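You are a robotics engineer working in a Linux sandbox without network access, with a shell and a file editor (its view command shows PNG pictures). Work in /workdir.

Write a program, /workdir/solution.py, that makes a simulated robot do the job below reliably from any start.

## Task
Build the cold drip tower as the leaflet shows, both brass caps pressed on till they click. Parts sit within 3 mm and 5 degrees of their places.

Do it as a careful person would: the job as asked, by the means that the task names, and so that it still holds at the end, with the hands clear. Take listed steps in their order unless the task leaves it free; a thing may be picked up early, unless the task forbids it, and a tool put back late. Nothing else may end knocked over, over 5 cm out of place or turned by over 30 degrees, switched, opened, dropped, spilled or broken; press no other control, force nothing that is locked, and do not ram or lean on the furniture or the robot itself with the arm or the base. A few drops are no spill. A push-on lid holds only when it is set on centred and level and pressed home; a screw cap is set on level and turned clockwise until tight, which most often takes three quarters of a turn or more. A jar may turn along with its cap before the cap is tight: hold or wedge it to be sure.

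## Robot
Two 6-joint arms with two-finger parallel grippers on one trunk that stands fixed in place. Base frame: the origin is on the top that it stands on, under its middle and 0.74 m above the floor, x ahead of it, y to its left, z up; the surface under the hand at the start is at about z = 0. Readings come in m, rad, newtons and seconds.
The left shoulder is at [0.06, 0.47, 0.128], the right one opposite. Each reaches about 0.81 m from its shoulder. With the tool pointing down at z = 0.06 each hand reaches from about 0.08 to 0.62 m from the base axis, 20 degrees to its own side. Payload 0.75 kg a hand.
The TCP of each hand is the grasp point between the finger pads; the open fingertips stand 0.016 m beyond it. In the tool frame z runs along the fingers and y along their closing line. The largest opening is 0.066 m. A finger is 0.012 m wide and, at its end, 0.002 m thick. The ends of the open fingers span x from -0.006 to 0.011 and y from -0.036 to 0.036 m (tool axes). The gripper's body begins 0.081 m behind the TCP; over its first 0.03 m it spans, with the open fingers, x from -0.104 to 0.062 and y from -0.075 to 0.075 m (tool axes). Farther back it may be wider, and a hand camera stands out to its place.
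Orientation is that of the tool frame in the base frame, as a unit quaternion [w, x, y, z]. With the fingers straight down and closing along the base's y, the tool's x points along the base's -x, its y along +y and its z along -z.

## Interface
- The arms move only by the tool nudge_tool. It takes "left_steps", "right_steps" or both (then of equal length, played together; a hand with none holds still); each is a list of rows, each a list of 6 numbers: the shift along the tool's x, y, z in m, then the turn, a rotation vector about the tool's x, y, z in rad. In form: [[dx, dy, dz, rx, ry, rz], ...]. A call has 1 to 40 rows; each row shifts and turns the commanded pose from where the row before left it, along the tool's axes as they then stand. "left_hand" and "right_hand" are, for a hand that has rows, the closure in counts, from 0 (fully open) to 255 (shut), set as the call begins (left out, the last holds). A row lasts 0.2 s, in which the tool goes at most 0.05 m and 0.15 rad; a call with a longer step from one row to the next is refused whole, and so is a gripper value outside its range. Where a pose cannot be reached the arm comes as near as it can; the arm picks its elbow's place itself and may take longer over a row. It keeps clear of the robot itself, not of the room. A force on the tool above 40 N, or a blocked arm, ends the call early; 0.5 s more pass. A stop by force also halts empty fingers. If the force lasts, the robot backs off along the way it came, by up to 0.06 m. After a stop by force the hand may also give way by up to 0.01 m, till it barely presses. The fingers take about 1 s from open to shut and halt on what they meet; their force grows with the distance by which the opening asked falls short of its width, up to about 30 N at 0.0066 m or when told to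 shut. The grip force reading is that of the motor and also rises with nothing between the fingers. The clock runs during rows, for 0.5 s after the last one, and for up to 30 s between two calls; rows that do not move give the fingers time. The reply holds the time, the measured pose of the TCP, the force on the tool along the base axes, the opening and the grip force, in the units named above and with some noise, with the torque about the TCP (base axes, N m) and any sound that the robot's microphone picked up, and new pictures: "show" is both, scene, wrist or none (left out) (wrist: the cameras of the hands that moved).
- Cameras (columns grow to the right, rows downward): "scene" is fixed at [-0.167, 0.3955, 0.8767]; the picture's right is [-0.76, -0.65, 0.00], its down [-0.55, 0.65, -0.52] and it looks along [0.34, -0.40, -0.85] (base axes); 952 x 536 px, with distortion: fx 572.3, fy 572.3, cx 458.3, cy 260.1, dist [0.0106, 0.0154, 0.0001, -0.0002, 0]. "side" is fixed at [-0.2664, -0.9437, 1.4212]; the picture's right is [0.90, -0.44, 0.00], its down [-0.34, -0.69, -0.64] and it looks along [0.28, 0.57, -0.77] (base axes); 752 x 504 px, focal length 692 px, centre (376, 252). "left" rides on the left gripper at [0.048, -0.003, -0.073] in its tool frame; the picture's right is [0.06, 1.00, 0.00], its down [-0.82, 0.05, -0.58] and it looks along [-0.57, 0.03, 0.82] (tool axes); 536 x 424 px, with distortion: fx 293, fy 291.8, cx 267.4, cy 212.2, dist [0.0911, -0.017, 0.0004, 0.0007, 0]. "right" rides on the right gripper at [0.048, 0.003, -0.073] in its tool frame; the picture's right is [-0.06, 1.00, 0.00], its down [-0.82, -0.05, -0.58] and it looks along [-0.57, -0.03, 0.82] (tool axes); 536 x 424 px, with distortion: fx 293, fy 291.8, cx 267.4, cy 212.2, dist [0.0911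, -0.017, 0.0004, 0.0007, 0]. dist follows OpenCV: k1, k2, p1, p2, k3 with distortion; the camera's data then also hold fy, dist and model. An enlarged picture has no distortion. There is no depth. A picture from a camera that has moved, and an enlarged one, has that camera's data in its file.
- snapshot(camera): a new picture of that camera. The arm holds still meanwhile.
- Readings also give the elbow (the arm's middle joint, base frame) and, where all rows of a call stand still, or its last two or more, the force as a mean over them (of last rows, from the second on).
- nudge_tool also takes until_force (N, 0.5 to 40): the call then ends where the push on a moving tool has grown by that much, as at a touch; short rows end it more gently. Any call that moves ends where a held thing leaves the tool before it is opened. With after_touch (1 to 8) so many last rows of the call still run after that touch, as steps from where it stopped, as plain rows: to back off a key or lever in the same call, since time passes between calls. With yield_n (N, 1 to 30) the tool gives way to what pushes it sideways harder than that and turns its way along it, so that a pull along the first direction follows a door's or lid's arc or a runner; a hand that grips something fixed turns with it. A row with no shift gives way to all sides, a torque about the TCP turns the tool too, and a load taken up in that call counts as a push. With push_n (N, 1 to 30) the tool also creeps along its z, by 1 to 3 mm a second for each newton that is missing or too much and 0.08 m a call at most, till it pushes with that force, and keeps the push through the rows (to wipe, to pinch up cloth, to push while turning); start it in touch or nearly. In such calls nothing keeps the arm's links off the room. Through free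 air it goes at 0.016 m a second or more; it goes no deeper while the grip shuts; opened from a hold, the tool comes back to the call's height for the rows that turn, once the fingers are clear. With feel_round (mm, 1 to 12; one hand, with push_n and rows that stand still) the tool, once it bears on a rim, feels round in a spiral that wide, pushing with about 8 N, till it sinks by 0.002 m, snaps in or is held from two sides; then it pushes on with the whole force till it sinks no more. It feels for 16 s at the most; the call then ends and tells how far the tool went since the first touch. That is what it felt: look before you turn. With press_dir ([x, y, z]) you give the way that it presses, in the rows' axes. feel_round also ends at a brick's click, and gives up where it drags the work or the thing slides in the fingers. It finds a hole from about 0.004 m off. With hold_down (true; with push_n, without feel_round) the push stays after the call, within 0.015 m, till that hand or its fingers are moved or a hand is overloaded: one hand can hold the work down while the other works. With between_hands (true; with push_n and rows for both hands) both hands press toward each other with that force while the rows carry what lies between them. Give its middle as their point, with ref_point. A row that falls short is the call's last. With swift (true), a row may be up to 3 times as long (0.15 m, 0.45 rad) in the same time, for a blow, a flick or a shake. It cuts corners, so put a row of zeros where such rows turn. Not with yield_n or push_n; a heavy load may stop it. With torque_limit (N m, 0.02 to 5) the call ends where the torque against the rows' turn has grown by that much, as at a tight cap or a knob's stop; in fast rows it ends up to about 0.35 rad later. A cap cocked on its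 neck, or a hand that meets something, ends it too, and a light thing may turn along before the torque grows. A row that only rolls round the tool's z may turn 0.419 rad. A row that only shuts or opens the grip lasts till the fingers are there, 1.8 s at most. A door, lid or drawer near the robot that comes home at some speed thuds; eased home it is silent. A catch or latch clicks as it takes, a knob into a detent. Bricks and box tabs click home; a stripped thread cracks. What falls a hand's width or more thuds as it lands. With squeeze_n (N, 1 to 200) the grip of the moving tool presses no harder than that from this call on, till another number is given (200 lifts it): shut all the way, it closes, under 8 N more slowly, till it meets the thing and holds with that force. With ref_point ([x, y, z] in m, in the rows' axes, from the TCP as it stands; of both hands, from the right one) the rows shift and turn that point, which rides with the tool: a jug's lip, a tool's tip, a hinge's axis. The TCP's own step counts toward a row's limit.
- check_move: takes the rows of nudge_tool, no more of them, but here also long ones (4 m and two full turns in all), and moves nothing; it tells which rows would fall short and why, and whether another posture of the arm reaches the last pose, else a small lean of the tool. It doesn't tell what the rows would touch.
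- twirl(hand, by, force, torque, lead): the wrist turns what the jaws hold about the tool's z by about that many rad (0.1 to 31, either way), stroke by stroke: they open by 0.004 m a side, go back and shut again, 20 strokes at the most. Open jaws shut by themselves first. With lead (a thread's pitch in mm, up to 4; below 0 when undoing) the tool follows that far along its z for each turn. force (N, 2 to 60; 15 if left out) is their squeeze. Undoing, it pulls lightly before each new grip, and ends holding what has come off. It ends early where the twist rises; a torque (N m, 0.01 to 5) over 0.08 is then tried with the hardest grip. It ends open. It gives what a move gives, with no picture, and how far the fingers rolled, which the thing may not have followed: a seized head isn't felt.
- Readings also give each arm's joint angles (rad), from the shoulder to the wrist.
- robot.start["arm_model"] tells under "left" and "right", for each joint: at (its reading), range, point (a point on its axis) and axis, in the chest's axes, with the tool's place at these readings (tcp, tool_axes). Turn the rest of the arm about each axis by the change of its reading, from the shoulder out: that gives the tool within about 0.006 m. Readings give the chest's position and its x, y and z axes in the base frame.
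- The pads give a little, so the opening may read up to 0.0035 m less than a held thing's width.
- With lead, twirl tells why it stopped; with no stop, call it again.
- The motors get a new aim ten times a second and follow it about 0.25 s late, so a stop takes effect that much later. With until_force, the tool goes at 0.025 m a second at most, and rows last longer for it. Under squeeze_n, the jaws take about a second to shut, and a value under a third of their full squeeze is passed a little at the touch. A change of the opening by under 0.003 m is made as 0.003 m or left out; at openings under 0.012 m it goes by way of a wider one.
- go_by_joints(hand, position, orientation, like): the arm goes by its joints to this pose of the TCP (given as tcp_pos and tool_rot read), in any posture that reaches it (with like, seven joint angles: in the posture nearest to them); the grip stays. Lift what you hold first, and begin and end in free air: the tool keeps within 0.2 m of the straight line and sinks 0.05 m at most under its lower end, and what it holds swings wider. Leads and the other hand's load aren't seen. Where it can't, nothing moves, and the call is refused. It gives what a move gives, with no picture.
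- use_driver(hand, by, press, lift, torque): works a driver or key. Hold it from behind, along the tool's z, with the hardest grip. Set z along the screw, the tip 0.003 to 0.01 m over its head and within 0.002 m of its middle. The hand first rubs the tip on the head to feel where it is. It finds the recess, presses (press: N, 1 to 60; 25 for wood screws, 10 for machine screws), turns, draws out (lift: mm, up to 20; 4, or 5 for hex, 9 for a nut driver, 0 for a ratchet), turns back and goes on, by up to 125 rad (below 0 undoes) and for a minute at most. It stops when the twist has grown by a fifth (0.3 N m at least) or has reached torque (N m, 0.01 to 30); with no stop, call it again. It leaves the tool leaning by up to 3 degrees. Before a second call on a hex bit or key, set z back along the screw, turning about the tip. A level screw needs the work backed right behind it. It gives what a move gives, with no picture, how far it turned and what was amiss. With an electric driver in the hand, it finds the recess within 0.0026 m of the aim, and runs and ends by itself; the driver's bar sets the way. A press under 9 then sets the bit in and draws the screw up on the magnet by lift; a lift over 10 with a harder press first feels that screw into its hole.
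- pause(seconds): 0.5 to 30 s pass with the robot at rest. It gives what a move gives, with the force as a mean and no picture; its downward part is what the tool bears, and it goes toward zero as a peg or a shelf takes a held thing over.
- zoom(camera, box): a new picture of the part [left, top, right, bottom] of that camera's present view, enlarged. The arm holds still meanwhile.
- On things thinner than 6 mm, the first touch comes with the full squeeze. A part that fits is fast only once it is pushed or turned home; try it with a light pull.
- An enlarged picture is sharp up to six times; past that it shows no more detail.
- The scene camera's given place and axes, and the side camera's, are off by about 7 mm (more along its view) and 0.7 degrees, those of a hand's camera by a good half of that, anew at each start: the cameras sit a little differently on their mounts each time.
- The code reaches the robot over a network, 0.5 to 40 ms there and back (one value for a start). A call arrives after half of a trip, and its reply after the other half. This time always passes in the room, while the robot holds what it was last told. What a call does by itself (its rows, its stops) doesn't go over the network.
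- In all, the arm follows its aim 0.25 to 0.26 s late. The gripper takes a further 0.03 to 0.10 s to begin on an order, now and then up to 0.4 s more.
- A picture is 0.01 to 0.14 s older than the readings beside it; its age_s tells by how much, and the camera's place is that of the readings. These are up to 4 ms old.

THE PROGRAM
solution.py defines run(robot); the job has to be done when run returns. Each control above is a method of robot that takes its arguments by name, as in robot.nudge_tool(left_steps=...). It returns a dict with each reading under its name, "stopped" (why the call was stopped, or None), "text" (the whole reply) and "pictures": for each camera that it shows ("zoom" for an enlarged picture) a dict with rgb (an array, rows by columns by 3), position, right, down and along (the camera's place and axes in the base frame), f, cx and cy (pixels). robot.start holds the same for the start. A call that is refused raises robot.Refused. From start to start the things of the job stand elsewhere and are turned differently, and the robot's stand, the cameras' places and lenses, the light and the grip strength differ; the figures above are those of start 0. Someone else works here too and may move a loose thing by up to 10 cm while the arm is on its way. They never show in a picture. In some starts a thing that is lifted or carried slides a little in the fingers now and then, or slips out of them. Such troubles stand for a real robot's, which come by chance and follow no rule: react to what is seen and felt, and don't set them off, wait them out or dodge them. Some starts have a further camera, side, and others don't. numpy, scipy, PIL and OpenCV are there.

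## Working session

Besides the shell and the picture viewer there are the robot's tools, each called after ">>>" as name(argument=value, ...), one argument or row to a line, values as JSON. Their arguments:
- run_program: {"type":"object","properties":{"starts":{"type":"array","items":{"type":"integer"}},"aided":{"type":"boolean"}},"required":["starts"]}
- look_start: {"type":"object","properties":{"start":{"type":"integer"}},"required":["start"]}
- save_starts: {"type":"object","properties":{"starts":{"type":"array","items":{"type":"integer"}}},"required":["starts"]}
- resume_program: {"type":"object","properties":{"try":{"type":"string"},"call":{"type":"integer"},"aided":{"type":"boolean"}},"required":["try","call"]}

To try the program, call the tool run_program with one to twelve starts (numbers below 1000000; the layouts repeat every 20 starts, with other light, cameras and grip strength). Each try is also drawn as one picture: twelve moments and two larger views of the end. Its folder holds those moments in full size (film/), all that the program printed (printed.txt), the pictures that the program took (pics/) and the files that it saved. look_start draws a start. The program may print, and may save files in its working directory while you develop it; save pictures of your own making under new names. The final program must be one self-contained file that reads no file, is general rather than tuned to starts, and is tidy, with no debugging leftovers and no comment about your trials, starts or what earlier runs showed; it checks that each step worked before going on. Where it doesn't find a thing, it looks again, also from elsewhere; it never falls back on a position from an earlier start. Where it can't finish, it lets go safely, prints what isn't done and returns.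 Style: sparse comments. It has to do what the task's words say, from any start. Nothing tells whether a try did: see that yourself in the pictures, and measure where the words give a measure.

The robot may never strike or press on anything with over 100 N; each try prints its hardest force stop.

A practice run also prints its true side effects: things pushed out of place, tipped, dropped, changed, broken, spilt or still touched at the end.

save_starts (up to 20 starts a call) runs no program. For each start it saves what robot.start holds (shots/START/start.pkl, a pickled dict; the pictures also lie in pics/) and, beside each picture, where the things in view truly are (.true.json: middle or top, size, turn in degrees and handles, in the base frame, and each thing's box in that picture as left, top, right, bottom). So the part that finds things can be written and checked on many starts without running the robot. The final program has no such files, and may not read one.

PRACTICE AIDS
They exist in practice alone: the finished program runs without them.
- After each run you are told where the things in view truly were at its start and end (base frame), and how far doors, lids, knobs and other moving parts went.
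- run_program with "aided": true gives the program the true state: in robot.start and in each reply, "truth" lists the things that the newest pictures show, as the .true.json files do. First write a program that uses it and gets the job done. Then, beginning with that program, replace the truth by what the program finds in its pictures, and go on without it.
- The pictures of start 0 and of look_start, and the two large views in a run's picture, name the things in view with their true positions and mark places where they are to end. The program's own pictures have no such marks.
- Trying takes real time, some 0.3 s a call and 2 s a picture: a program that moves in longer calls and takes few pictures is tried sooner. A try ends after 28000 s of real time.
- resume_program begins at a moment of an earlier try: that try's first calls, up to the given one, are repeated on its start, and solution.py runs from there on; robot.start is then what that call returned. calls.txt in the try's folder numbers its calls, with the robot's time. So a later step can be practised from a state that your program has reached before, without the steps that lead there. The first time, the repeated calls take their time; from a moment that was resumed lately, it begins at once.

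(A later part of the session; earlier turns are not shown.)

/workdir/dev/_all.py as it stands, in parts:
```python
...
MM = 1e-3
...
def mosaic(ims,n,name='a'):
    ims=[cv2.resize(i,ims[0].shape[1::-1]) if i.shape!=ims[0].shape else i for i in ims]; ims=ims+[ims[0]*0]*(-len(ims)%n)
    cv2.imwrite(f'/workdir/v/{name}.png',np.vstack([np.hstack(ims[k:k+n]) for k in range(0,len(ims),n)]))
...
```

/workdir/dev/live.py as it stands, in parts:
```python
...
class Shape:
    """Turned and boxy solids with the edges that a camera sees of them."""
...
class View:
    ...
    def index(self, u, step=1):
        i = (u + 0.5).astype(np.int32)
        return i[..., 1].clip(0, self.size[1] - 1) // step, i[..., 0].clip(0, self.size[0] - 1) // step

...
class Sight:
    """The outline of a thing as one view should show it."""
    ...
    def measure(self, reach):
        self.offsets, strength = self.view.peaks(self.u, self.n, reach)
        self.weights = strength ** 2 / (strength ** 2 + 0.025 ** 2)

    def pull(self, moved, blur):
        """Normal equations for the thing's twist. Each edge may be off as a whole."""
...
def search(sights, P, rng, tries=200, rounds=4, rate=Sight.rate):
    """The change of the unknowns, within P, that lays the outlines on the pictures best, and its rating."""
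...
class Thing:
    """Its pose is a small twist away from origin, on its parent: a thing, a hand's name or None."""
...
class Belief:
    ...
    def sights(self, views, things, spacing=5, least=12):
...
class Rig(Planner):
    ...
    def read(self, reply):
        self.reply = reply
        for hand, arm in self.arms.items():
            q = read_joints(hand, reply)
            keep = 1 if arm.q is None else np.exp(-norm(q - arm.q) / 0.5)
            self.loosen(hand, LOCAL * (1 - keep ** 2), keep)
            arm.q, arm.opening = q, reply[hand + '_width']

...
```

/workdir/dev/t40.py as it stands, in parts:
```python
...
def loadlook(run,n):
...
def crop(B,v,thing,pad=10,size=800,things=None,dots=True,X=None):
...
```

View /workdir/v/a.png

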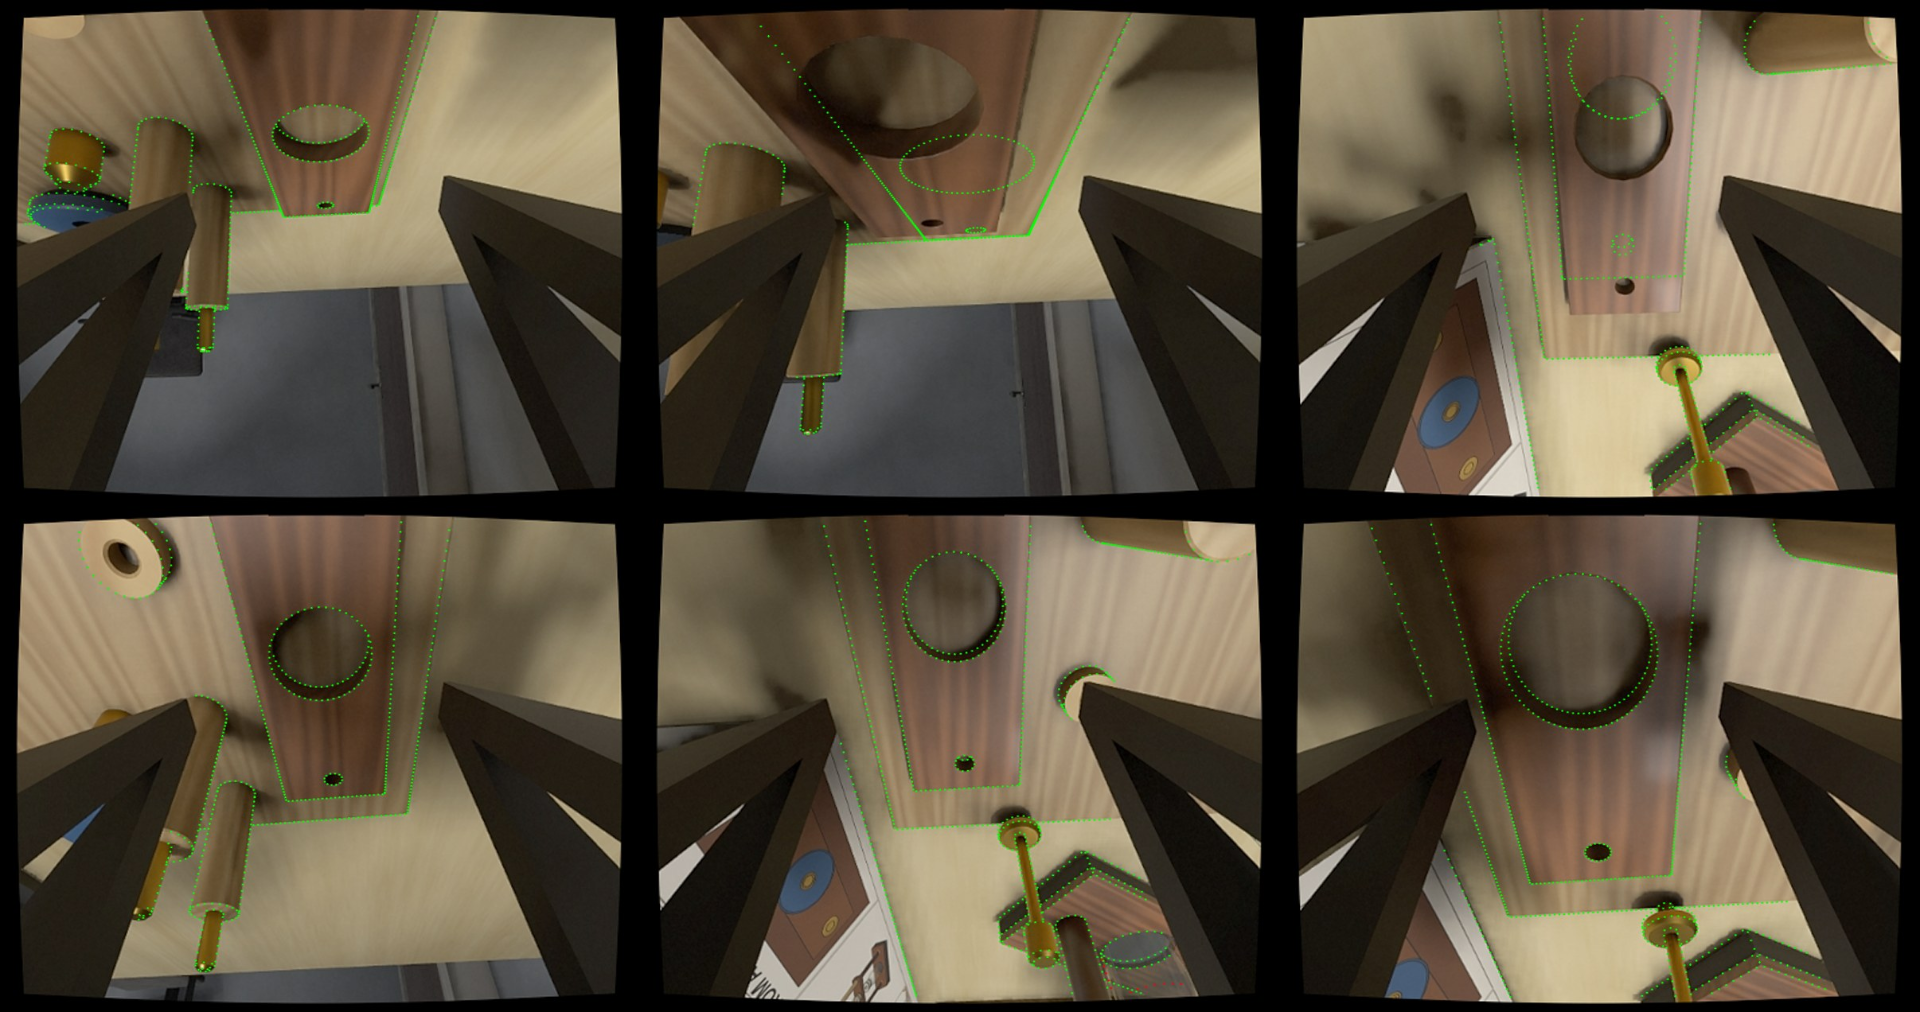

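```bash
cd /workdir; python3 - <<'E'
import cv2,numpy as np
ims=[cv2.imread(f'runs/021_start64/l{n:03d}.jpg') for n in (1,2,59,60,62,63,64,92,93,94,95,100)]
ims=[cv2.resize(i,(500,396)) for i in ims]
cv2.imwrite('v/a.png',np.vstack([np.hstack(ims[k:k+4]) for k in (0,4,8)]))
E
```

```text
(no output)
```

View /workdir/v/a.png

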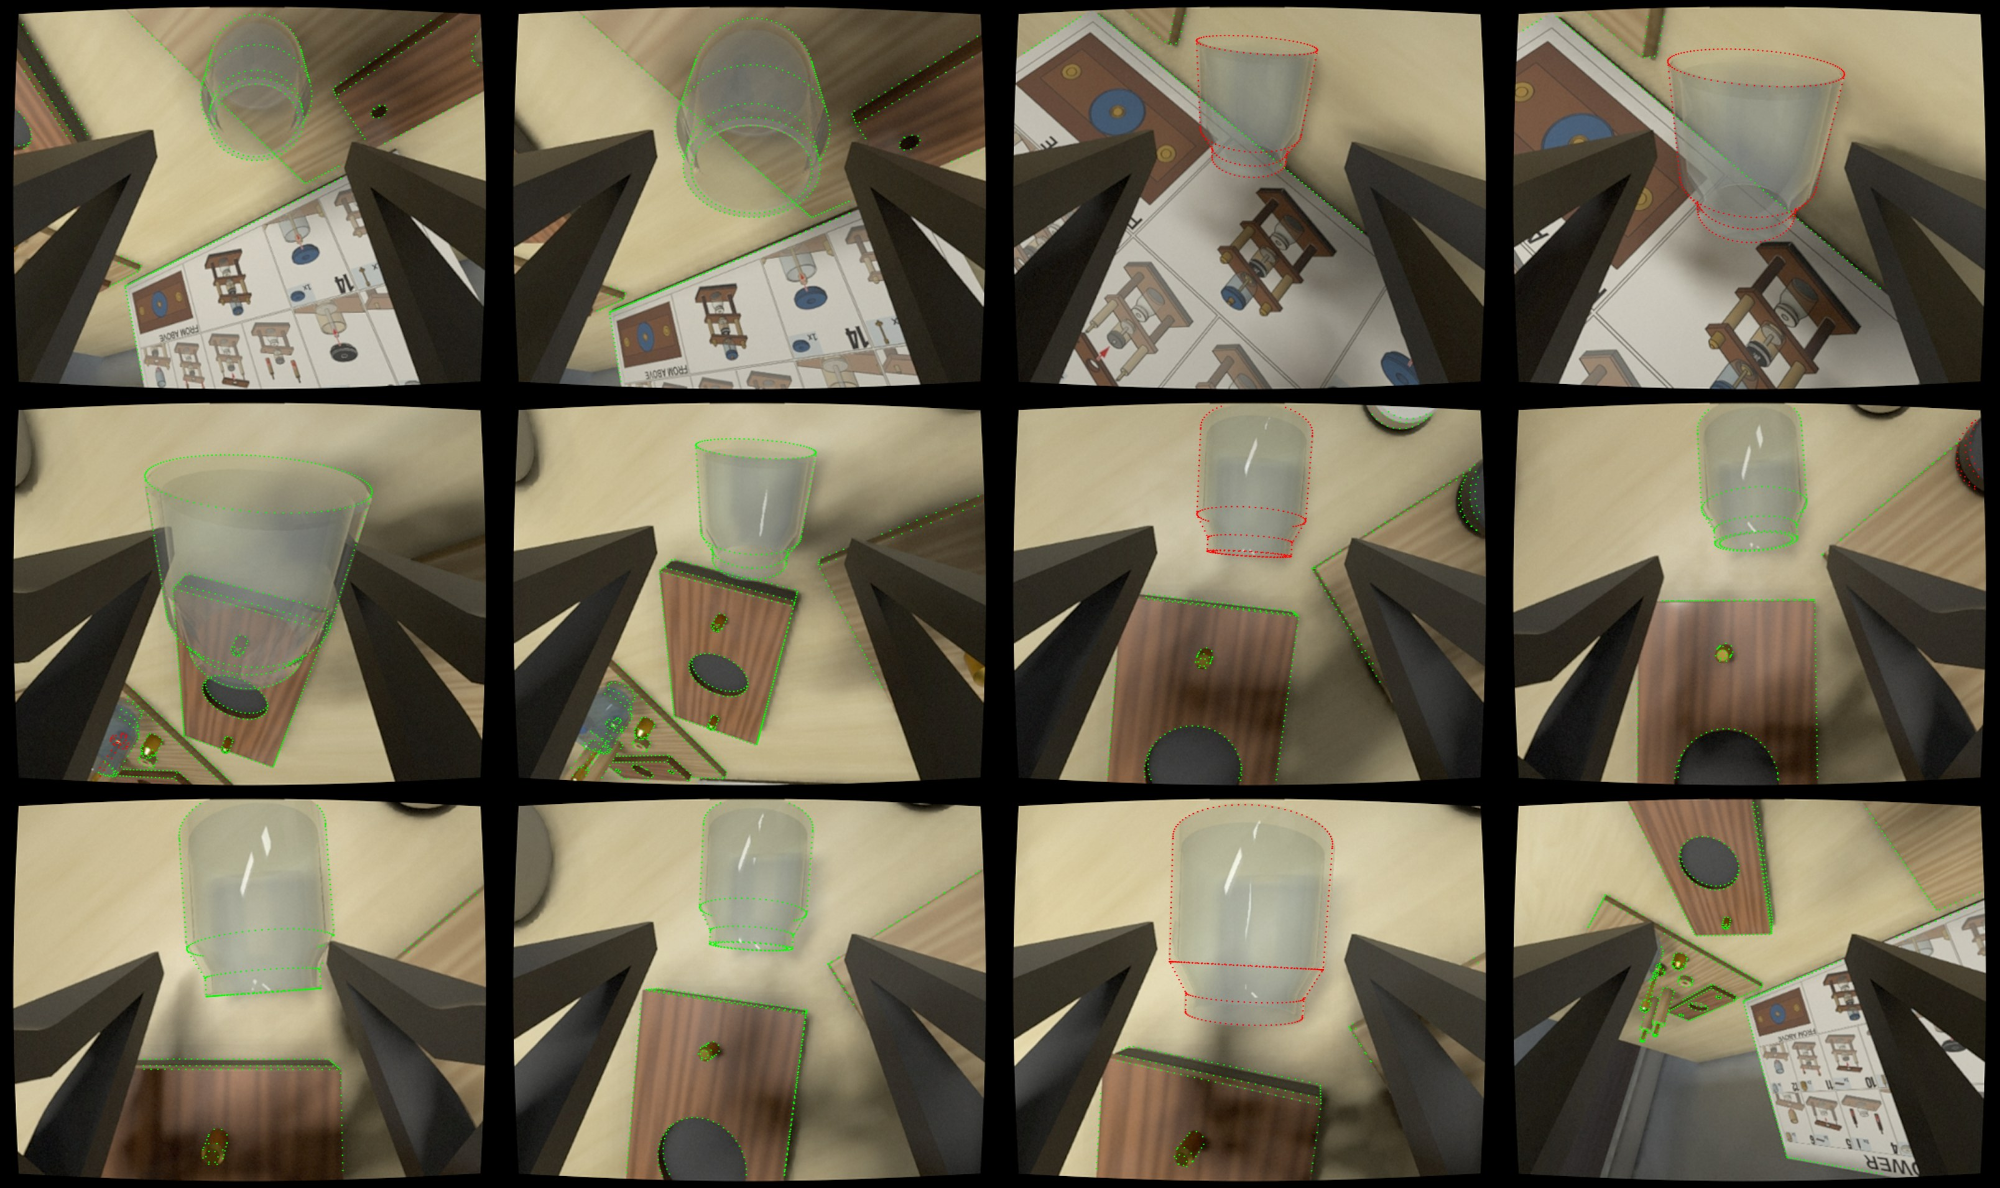

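```bash
cd /workdir/dev; cat lib.py; sed -n '/self.whole = cv2.erode/,/def peaks/p' m2.py; cat > t61.py <<'E'
from t40 import *
ims=[]
for n in (2,60,64,93,95,62):
    B,vs=loadlook('021_start64',n)
    t=[t for t in B.things if t.kind=='carafe'][0]
    im=crop(B,vs[0],t,size=640,dots=True)
    g=im.astype(np.float32); m=np.median(g,axis=(0,1)); im=np.clip((g-m)*3+140,0,255).astype(np.uint8)
    ims.append(im)
mosaic(ims,3)
E
python3 t61.py
```

```text
import os,glob
os.environ['OMP_NUM_THREADS']='1';os.environ['OPENBLAS_NUM_THREADS']='1'
import pickle,time,sys
_src=''.join(open(f).read() for f in sorted(glob.glob('/workdir/dev/m[0-9].py')))+open('/workdir/dev/dbg.py').read()
open('/workdir/dev/_all.py','w').write(_src) if not os.path.exists('/workdir/dev/_all.py') or open('/workdir/dev/_all.py').read()!=_src else None
from _all import *
import data
cv2.setNumThreads(1)
        self.whole = cv2.erode(whole, np.ones((9, 9), np.uint8), borderType=cv2.BORDER_CONSTANT, borderValue=0) > 0
        self.free, self.depth = self.whole, self.whole * np.uint8(255)
        image = cv2.GaussianBlur(self.rgb.astype(np.float32), (0, 0), 0.8) @ OPPONENT.T
        self.slope = (4 * np.dstack([cv2.Sobel(image, -1, 1, 0), cv2.Sobel(image, -1, 0, 1)])).astype(np.int16)
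        self.light = (cv2.GaussianBlur(image[..., 0], (0, 0), 3) / 1.2 + 20).astype(np.uint8)
        self.evidence = self.tint = None

    def project(self, X):
        return X[..., :2] / np.maximum(X[..., 2:], 5 * MM) * self.f + self.centre

    def index(self, u, step=1):
        i = (u + 0.5).astype(np.int32)
        return i[..., 1].clip(0, self.size[1] - 1) // step, i[..., 0].clip(0, self.size[0] - 1) // step

    def blank(self, solids):
        """Notes how near the robot is in each pixel, given points of its convex pieces in camera axes."""
        depth = np.full(self.whole.shape, 255, np.uint8)
        for corners in sorted((c[c[:, 2] > 8 * MM] for c in solids), key=lambda c: -c[:, 2].sum() / (len(c) + 1e-9)):
            if len(corners) > 2:
                hull = cv2.convexHull(self.project(corners).round().astype(np.int32))
                cv2.fillConvexPoly(depth, hull, min(int(corners[:, 2].mean() / (4 * MM)), 254))
        self.depth = cv2.erode(depth, np.ones((9, 9), np.uint8)) * self.whole
        self.free = self.depth == 255

    def likeness(self, kind, white):
        """How much more each pixel has this kind's colour than that of the wood; half size."""
        if self.tint is None:
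            small = cv2.resize(self.rgb, tuple((self.size + 1) // 2), interpolation=cv2.INTER_AREA)
            mix = np.array([[1 / 3, 1 / 3, 1 / 3], [1, -1.4, 0.4], [-0.05, -1.05, 0.95]])
            self.tint = (np.log(small / white + 0.06) @ mix.T).astype(np.float32)
        density = {}
        for name in {kind, 'table', 'board'}:
            mean, sd = np.float32(TINTS[name])
            density[name] = (1 + ((self.tint - mean) ** 2) @ sd ** -2 / 6) ** -4.5
        return density[kind] / (sum(density.values()) + 0.01)

    def peaks(self, u, n, reach):
```

View /workdir/v/a.png

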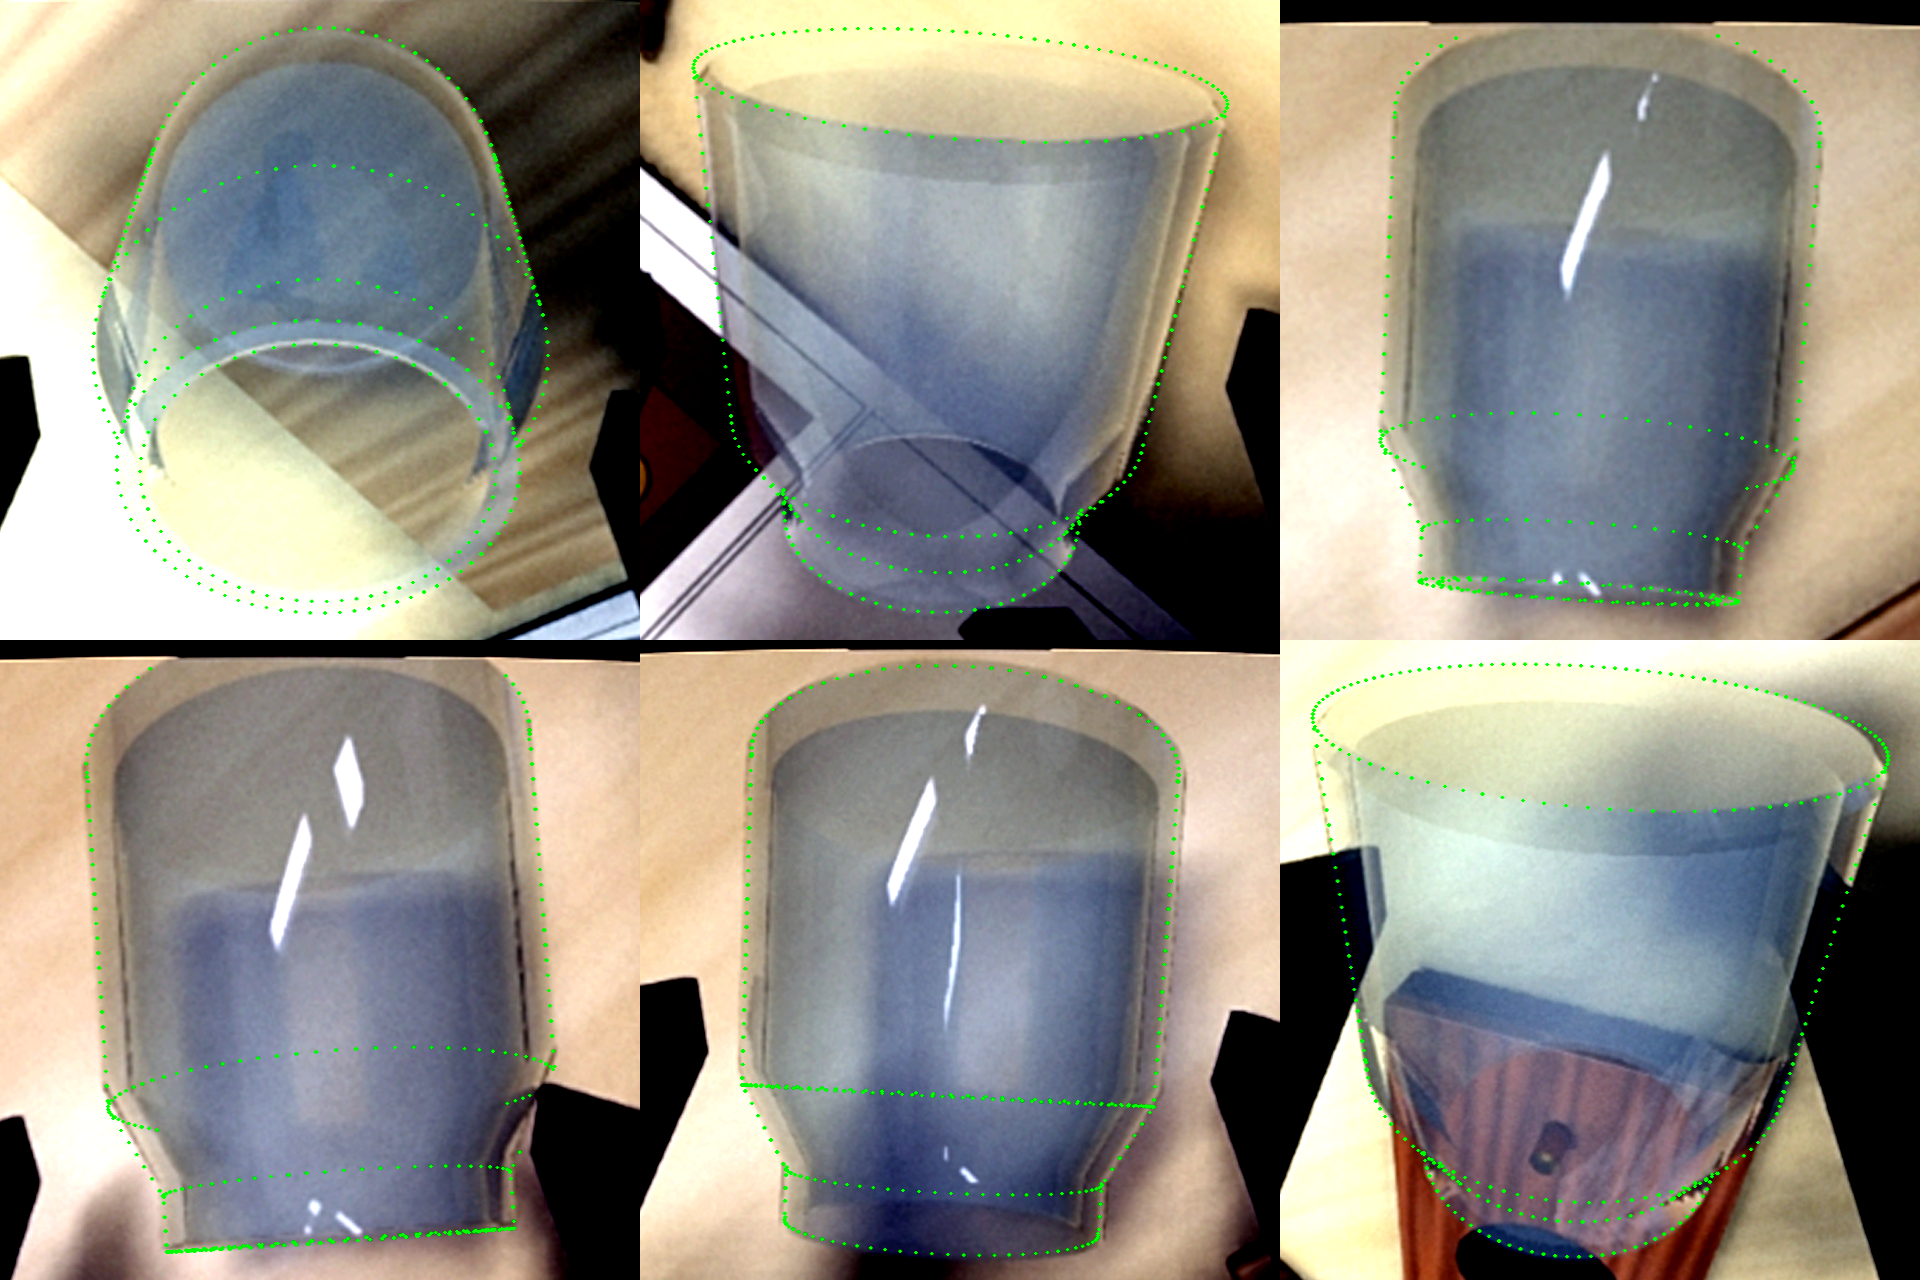

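```bash
cd /workdir/dev; cat > t62.py <<'E'
from t40 import *
import re,copy
kind=sys.argv[1]
items=[]
for run in sorted(glob.glob('/workdir/runs/021_*')+glob.glob('/workdir/runs/019_*')):
    L=open(run+'/log.txt').read().split('\n')
    ns=[int(l.split()[1]) for l in L if l.startswith('  look') and re.search(r'[lr]:'+kind[:6]+r'0\.[3-9]',l)][:4]
    for n in ns:
        if not os.path.exists(f'{run}/l{n:03d}.pkl'): continue
        B,vs=loadlook(os.path.basename(run),n)
        ts=[t for t in B.things if t.kind==kind]
        if not ts: continue
        for s in B.sights(vs,ts):
            if s.range<0.2: items.append((s.view,s.camera,s.pose))
print(len(items))
def rate(shape):
    tot=[]
    for v,cam,T in items:
        t=Thing(kind,shape); s=Sight(v,cam,t,{t:T})
        if len(s.X)<5: continue
        s.measure(2); s.pull(np.zeros(6),0.8); tot.append(s.support)
    return np.mean(tot)
def ring(r,z):
    s=Shape(True); s.rings=[(0,r*MM,z*MM)]; s.radius=.03; s.height=.06; return s
def wall(r0,z0,r1,z1):
    s=Shape(True); s.walls=[(0,r0*MM,z0*MM,r1*MM,z1*MM)]; s.radius=.03; s.height=.06; return s
if kind=='carafe':
    print('wall',[(r,round(rate(wall(r,5,r,41)),2)) for r in np.arange(24,29.1,.5)])
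    print('cone',[(r,round(rate(wall(r,42,r-6,53)),2)) for r in np.arange(24,29.1,.5)])
    print('neck',[(r,round(rate(wall(r,53,r,60)),2)) for r in np.arange(18,23.1,.5)])
    for r in (25,25.5,26): print('floor',r,[(z,round(rate(ring(r,z)),2)) for z in np.arange(2,6.1,.5)])
    for r,z in ((28,0),(28,42),(22,53),(22,60),(19.5,60),(25.5,42),(19.5,53)): print(r,z,round(rate(ring(r,z)),2))
else:
    print('wall',[(r,round(rate(wall(r,25,r,59)),2)) for r in np.arange(25,30.1,.5)])
    print('plug',[(r,round(rate(wall(r,1,r,11)),2)) for r in np.arange(14,19.1,.5)])
    for r,z in ((18,0),(18,12),(21,12),(29,22),(29,60),(26.5,60),(26.5,22)): print(r,z,round(rate(ring(r,z)),2))
    for z in np.arange(10,25,2): print('ring',z,[(r,round(rate(ring(r,z)),2)) for r in (4,5,6,12,14,16,17,18,19,20)])
E
(python3 t62.py carafe > /tmp/c.txt 2>&1 &  python3 t62.py glass > /tmp/g.txt 2>&1; wait); sed 's/np.float64//g;s/np.int64//g' /tmp/c.txt /tmp/g.txt
```

```text
83
wall [((24.0), (0.2)), ((24.5), (0.21)), ((25.0), (0.35)), ((25.5), (0.19)), ((26.0), (0.14)), ((26.5), (0.17)), ((27.0), (0.26)), ((27.5), (0.23)), ((28.0), (0.6)), ((28.5), (0.27)), ((29.0), (0.04))]
cone [((24.0), (0.2)), ((24.5), (0.15)), ((25.0), (0.12)), ((25.5), (0.12)), ((26.0), (0.09)), ((26.5), (0.09)), ((27.0), (0.17)), ((27.5), (0.19)), ((28.0), (0.11)), ((28.5), (0.07)), ((29.0), (0.05))]
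neck [((18.0), (0.23)), ((18.5), (0.28)), ((19.0), (0.38)), ((19.5), (0.1)), ((20.0), (0.07)), ((20.5), (0.08)), ((21.0), (0.14)), ((21.5), (0.27)), ((22.0), (0.55)), ((22.5), (0.17)), ((23.0), (0.11))]
floor 25 [((2.0), (0.22)), ((2.5), (0.29)), ((3.0), (0.38)), ((3.5), (0.43)), ((4.0), (0.41)), ((4.5), (0.32)), ((5.0), (0.24)), ((5.5), (0.19)), ((6.0), (0.16))]
floor 25.5 [((2.0), (0.19)), ((2.5), (0.23)), ((3.0), (0.25)), ((3.5), (0.25)), ((4.0), (0.26)), ((4.5), (0.26)), ((5.0), (0.24)), ((5.5), (0.22)), ((6.0), (0.19))]
floor 26 [((2.0), (0.2)), ((2.5), (0.2)), ((3.0), (0.18)), ((3.5), (0.14)), ((4.0), (0.13)), ((4.5), (0.14)), ((5.0), (0.14)), ((5.5), (0.15)), ((6.0), (0.17))]
28 0 0.39
28 42 0.1
22 53 0.11
22 60 0.51
19.5 60 0.21
25.5 42 0.07
19.5 53 0.09
82
wall [((25.0), (0.22)), ((25.5), (0.27)), ((26.0), (0.44)), ((26.5), (0.23)), ((27.0), (0.25)), ((27.5), (0.33)), ((28.0), (0.35)), ((28.5), (0.33)), ((29.0), (0.75)), ((29.5), (0.31)), ((30.0), (0.06))]
plug [((14.0), (0.02)), ((14.5), (0.04)), ((15.0), (0.1)), ((15.5), (0.16)), ((16.0), (0.14)), ((16.5), (0.06)), ((17.0), (0.04)), ((17.5), (0.06)), ((18.0), (0.08)), ((18.5), (0.1)), ((19.0), (0.12))]
18 0 0.15
18 12 0.12
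21 12 0.07
29 22 0.17
29 60 0.63
26.5 60 0.25
26.5 22 0.15
ring 10 [(4, (0.05)), (5, (0.04)), (6, (0.04)), (12, (0.1)), (14, (0.09)), (16, (0.1)), (17, (0.18)), (18, (0.1)), (19, (0.1)), (20, (0.15))]
ring 12 [(4, (0.04)), (5, (0.04)), (6, (0.04)), (12, (0.08)), (14, (0.07)), (16, (0.28)), (17, (0.07)), (18, (0.12)), (19, (0.21)), (20, (0.08))]
ring 14 [(4, (0.04)), (5, (0.05)), (6, (0.05)), (12, (0.07)), (14, (0.12)), (16, (0.09)), (17, (0.17)), (18, (0.1)), (19, (0.07)), (20, (0.07))]
ring 16 [(4, (0.04)), (5, (0.04)), (6, (0.07)), (12, (0.09)), (14, (0.08)), (16, (0.09)), (17, (0.06)), (18, (0.09)), (19, (0.08)), (20, (0.06))]
ring 18 [(4, (0.05)), (5, (0.04)), (6, (0.04)), (12, (0.07)), (14, (0.08)), (16, (0.05)), (17, (0.05)), (18, (0.05)), (19, (0.08)), (20, (0.09))]
ring 20 [(4, (0.04)), (5, (0.05)), (6, (0.05)), (12, (0.07)), (14, (0.06)), (16, (0.05)), (17, (0.04)), (18, (0.05)), (19, (0.05)), (20, (0.06))]
ring 22 [(4, (0.04)), (5, (0.05)), (6, (0.05)), (12, (0.05)), (14, (0.04)), (16, (0.04)), (17, (0.04)), (18, (0.04)), (19, (0.04)), (20, (0.05))]
ring 24 [(4, (0.05)), (5, (0.05)), (6, (0.06)), (12, (0.04)), (14, (0.04)), (16, (0.04)), (17, (0.04)), (18, (0.04)), (19, (0.04)), (20, (0.05))]
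```

```bash
cd /workdir/dev; python3 - <<'E'
s=open('t62.py').read()
s=s[:s.index("if kind=='carafe':")]+'''
if kind=='carafe':
    for z0 in (39,40,41,42,43,44): print('cone',z0,[(z1,round(rate(wall(28,z0,22,z1)),2)) for z1 in (50,51,52,53,54,55)])
    for z0 in (39,40,41,42,43): print('icone',z0,[(z1,round(rate(wall(25,z0,19,z1)),2)) for z1 in (49,50,51,52,53,54)])
    for z in (59,60): print('top',z,[(r,round(rate(ring(r,z)),2)) for r in np.arange(18,23.1,.5)])
else:
    for z in (59,60): print('top',z,[(r,round(rate(ring(r,z)),2)) for r in np.arange(25,30.1,.5)])
    for z0 in (20,21,22,23,24): print('cone',z0,[(r,round(rate(wall(r,12,29,z0)),2)) for r in (18,19,20,21,22,23)])
    for z in (11,12,13): print('ring',z,[(r,round(rate(ring(r,z)),2)) for r in np.arange(15,21.1,.5)])
    for z in (0,): print('ring',z,[(r,round(rate(ring(r,z)),2)) for r in np.arange(14,20.1,.5)])
'''
open('t63.py','w').write(s)
E
(python3 t63.py carafe > /tmp/c.txt 2>&1 &  python3 t63.py glass > /tmp/g.txt 2>&1; wait); sed 's/np.float64//g;s/np.int64//g;s/[()]//g' /tmp/c.txt /tmp/g.txt
cat > t61.py <<'E'
from t40 import *
import re
ims=[]
for run in ('021_start60','021_start62','021_start73'):
    L=open(f'/workdir/runs/{run}/log.txt').read().split('FILL 13')[1].split('FILL 14')[0].split('\n')
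    ns=[int(l.split()[1]) for l in L if l.startswith('  look')]
    for n,k in ((ns[1],0),(ns[3],None)):
        B,vs=loadlook(run,n)
        t=[t for t in B.things if t.kind=='glass'][0]
        v=vs[0] if k==0 else [v for v in vs if v.hand!=t.parent][0]
        im=crop(B,v,t,size=640,dots=True)
        g=im.astype(np.float32); m=np.median(g,axis=(0,1)); im=np.clip((g-m)*2+140,0,255).astype(np.uint8)
        ims.append(im)
mosaic(ims,3)
E
python3 t61.py
```

```text
83
cone 39 [50, 0.09, 51, 0.15, 52, 0.27, 53, 0.42, 54, 0.46, 55, 0.45]
cone 40 [50, 0.1, 51, 0.19, 52, 0.29, 53, 0.41, 54, 0.41, 55, 0.38]
cone 41 [50, 0.09, 51, 0.14, 52, 0.21, 53, 0.2, 54, 0.22, 55, 0.2]
cone 42 [50, 0.06, 51, 0.09, 52, 0.14, 53, 0.11, 54, 0.09, 55, 0.1]
cone 43 [50, 0.05, 51, 0.06, 52, 0.08, 53, 0.09, 54, 0.06, 55, 0.06]
cone 44 [50, 0.05, 51, 0.04, 52, 0.04, 53, 0.11, 54, 0.07, 55, 0.04]
icone 39 [49, 0.07, 50, 0.11, 51, 0.2, 52, 0.31, 53, 0.3, 54, 0.29]
icone 40 [49, 0.09, 50, 0.14, 51, 0.22, 52, 0.3, 53, 0.28, 54, 0.25]
icone 41 [49, 0.08, 50, 0.13, 51, 0.16, 52, 0.18, 53, 0.18, 54, 0.2]
icone 42 [49, 0.08, 50, 0.09, 51, 0.11, 52, 0.09, 53, 0.12, 54, 0.15]
icone 43 [49, 0.06, 50, 0.08, 51, 0.09, 52, 0.07, 53, 0.09, 54, 0.12]
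top 59 [18.0, 0.11, 18.5, 0.25, 19.0, 0.35, 19.5, 0.16, 20.0, 0.06, 20.5, 0.06, 21.0, 0.12, 21.5, 0.16, 22.0, 0.18, 22.5, 0.24, 23.0, 0.25]
top 60 [18.0, 0.13, 18.5, 0.13, 19.0, 0.17, 19.5, 0.21, 20.0, 0.19, 20.5, 0.08, 21.0, 0.11, 21.5, 0.3, 22.0, 0.51, 22.5, 0.17, 23.0, 0.08]
82
top 59 [25.0, 0.14, 25.5, 0.25, 26.0, 0.4, 26.5, 0.24, 27.0, 0.09, 27.5, 0.08, 28.0, 0.14, 28.5, 0.17, 29.0, 0.19, 29.5, 0.24, 30.0, 0.3]
top 60 [25.0, 0.15, 25.5, 0.16, 26.0, 0.2, 26.5, 0.25, 27.0, 0.29, 27.5, 0.18, 28.0, 0.24, 28.5, 0.41, 29.0, 0.63, 29.5, 0.33, 30.0, 0.17]
cone 20 [18, 0.06, 19, 0.06, 20, 0.06, 21, 0.1, 22, 0.14, 23, 0.24]
cone 21 [18, 0.06, 19, 0.09, 20, 0.09, 21, 0.14, 22, 0.22, 23, 0.32]
cone 22 [18, 0.08, 19, 0.1, 20, 0.11, 21, 0.17, 22, 0.26, 23, 0.4]
cone 23 [18, 0.08, 19, 0.1, 20, 0.1, 21, 0.16, 22, 0.24, 23, 0.47]
cone 24 [18, 0.07, 19, 0.1, 20, 0.11, 21, 0.15, 22, 0.16, 23, 0.32]
ring 11 [15.0, 0.11, 15.5, 0.18, 16.0, 0.22, 16.5, 0.2, 17.0, 0.12, 17.5, 0.08, 18.0, 0.08, 18.5, 0.12, 19.0, 0.19, 19.5, 0.19, 20.0, 0.12, 20.5, 0.08, 21.0, 0.08]
ring 12 [15.0, 0.12, 15.5, 0.19, 16.0, 0.28, 16.5, 0.17, 17.0, 0.07, 17.5, 0.08, 18.0, 0.12, 18.5, 0.18, 19.0, 0.21, 19.5, 0.12, 20.0, 0.08, 20.5, 0.06, 21.0, 0.07]
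ring 13 [15.0, 0.16, 15.5, 0.13, 16.0, 0.12, 16.5, 0.14, 17.0, 0.13, 17.5, 0.12, 18.0, 0.14, 18.5, 0.13, 19.0, 0.1, 19.5, 0.09, 20.0, 0.07, 20.5, 0.07, 21.0, 0.07]
ring 0 [14.0, 0.05, 14.5, 0.05, 15.0, 0.06, 15.5, 0.07, 16.0, 0.09, 16.5, 0.11, 17.0, 0.14, 17.5, 0.16, 18.0, 0.15, 18.5, 0.16, 19.0, 0.17, 19.5, 0.17, 20.0, 0.16]
```

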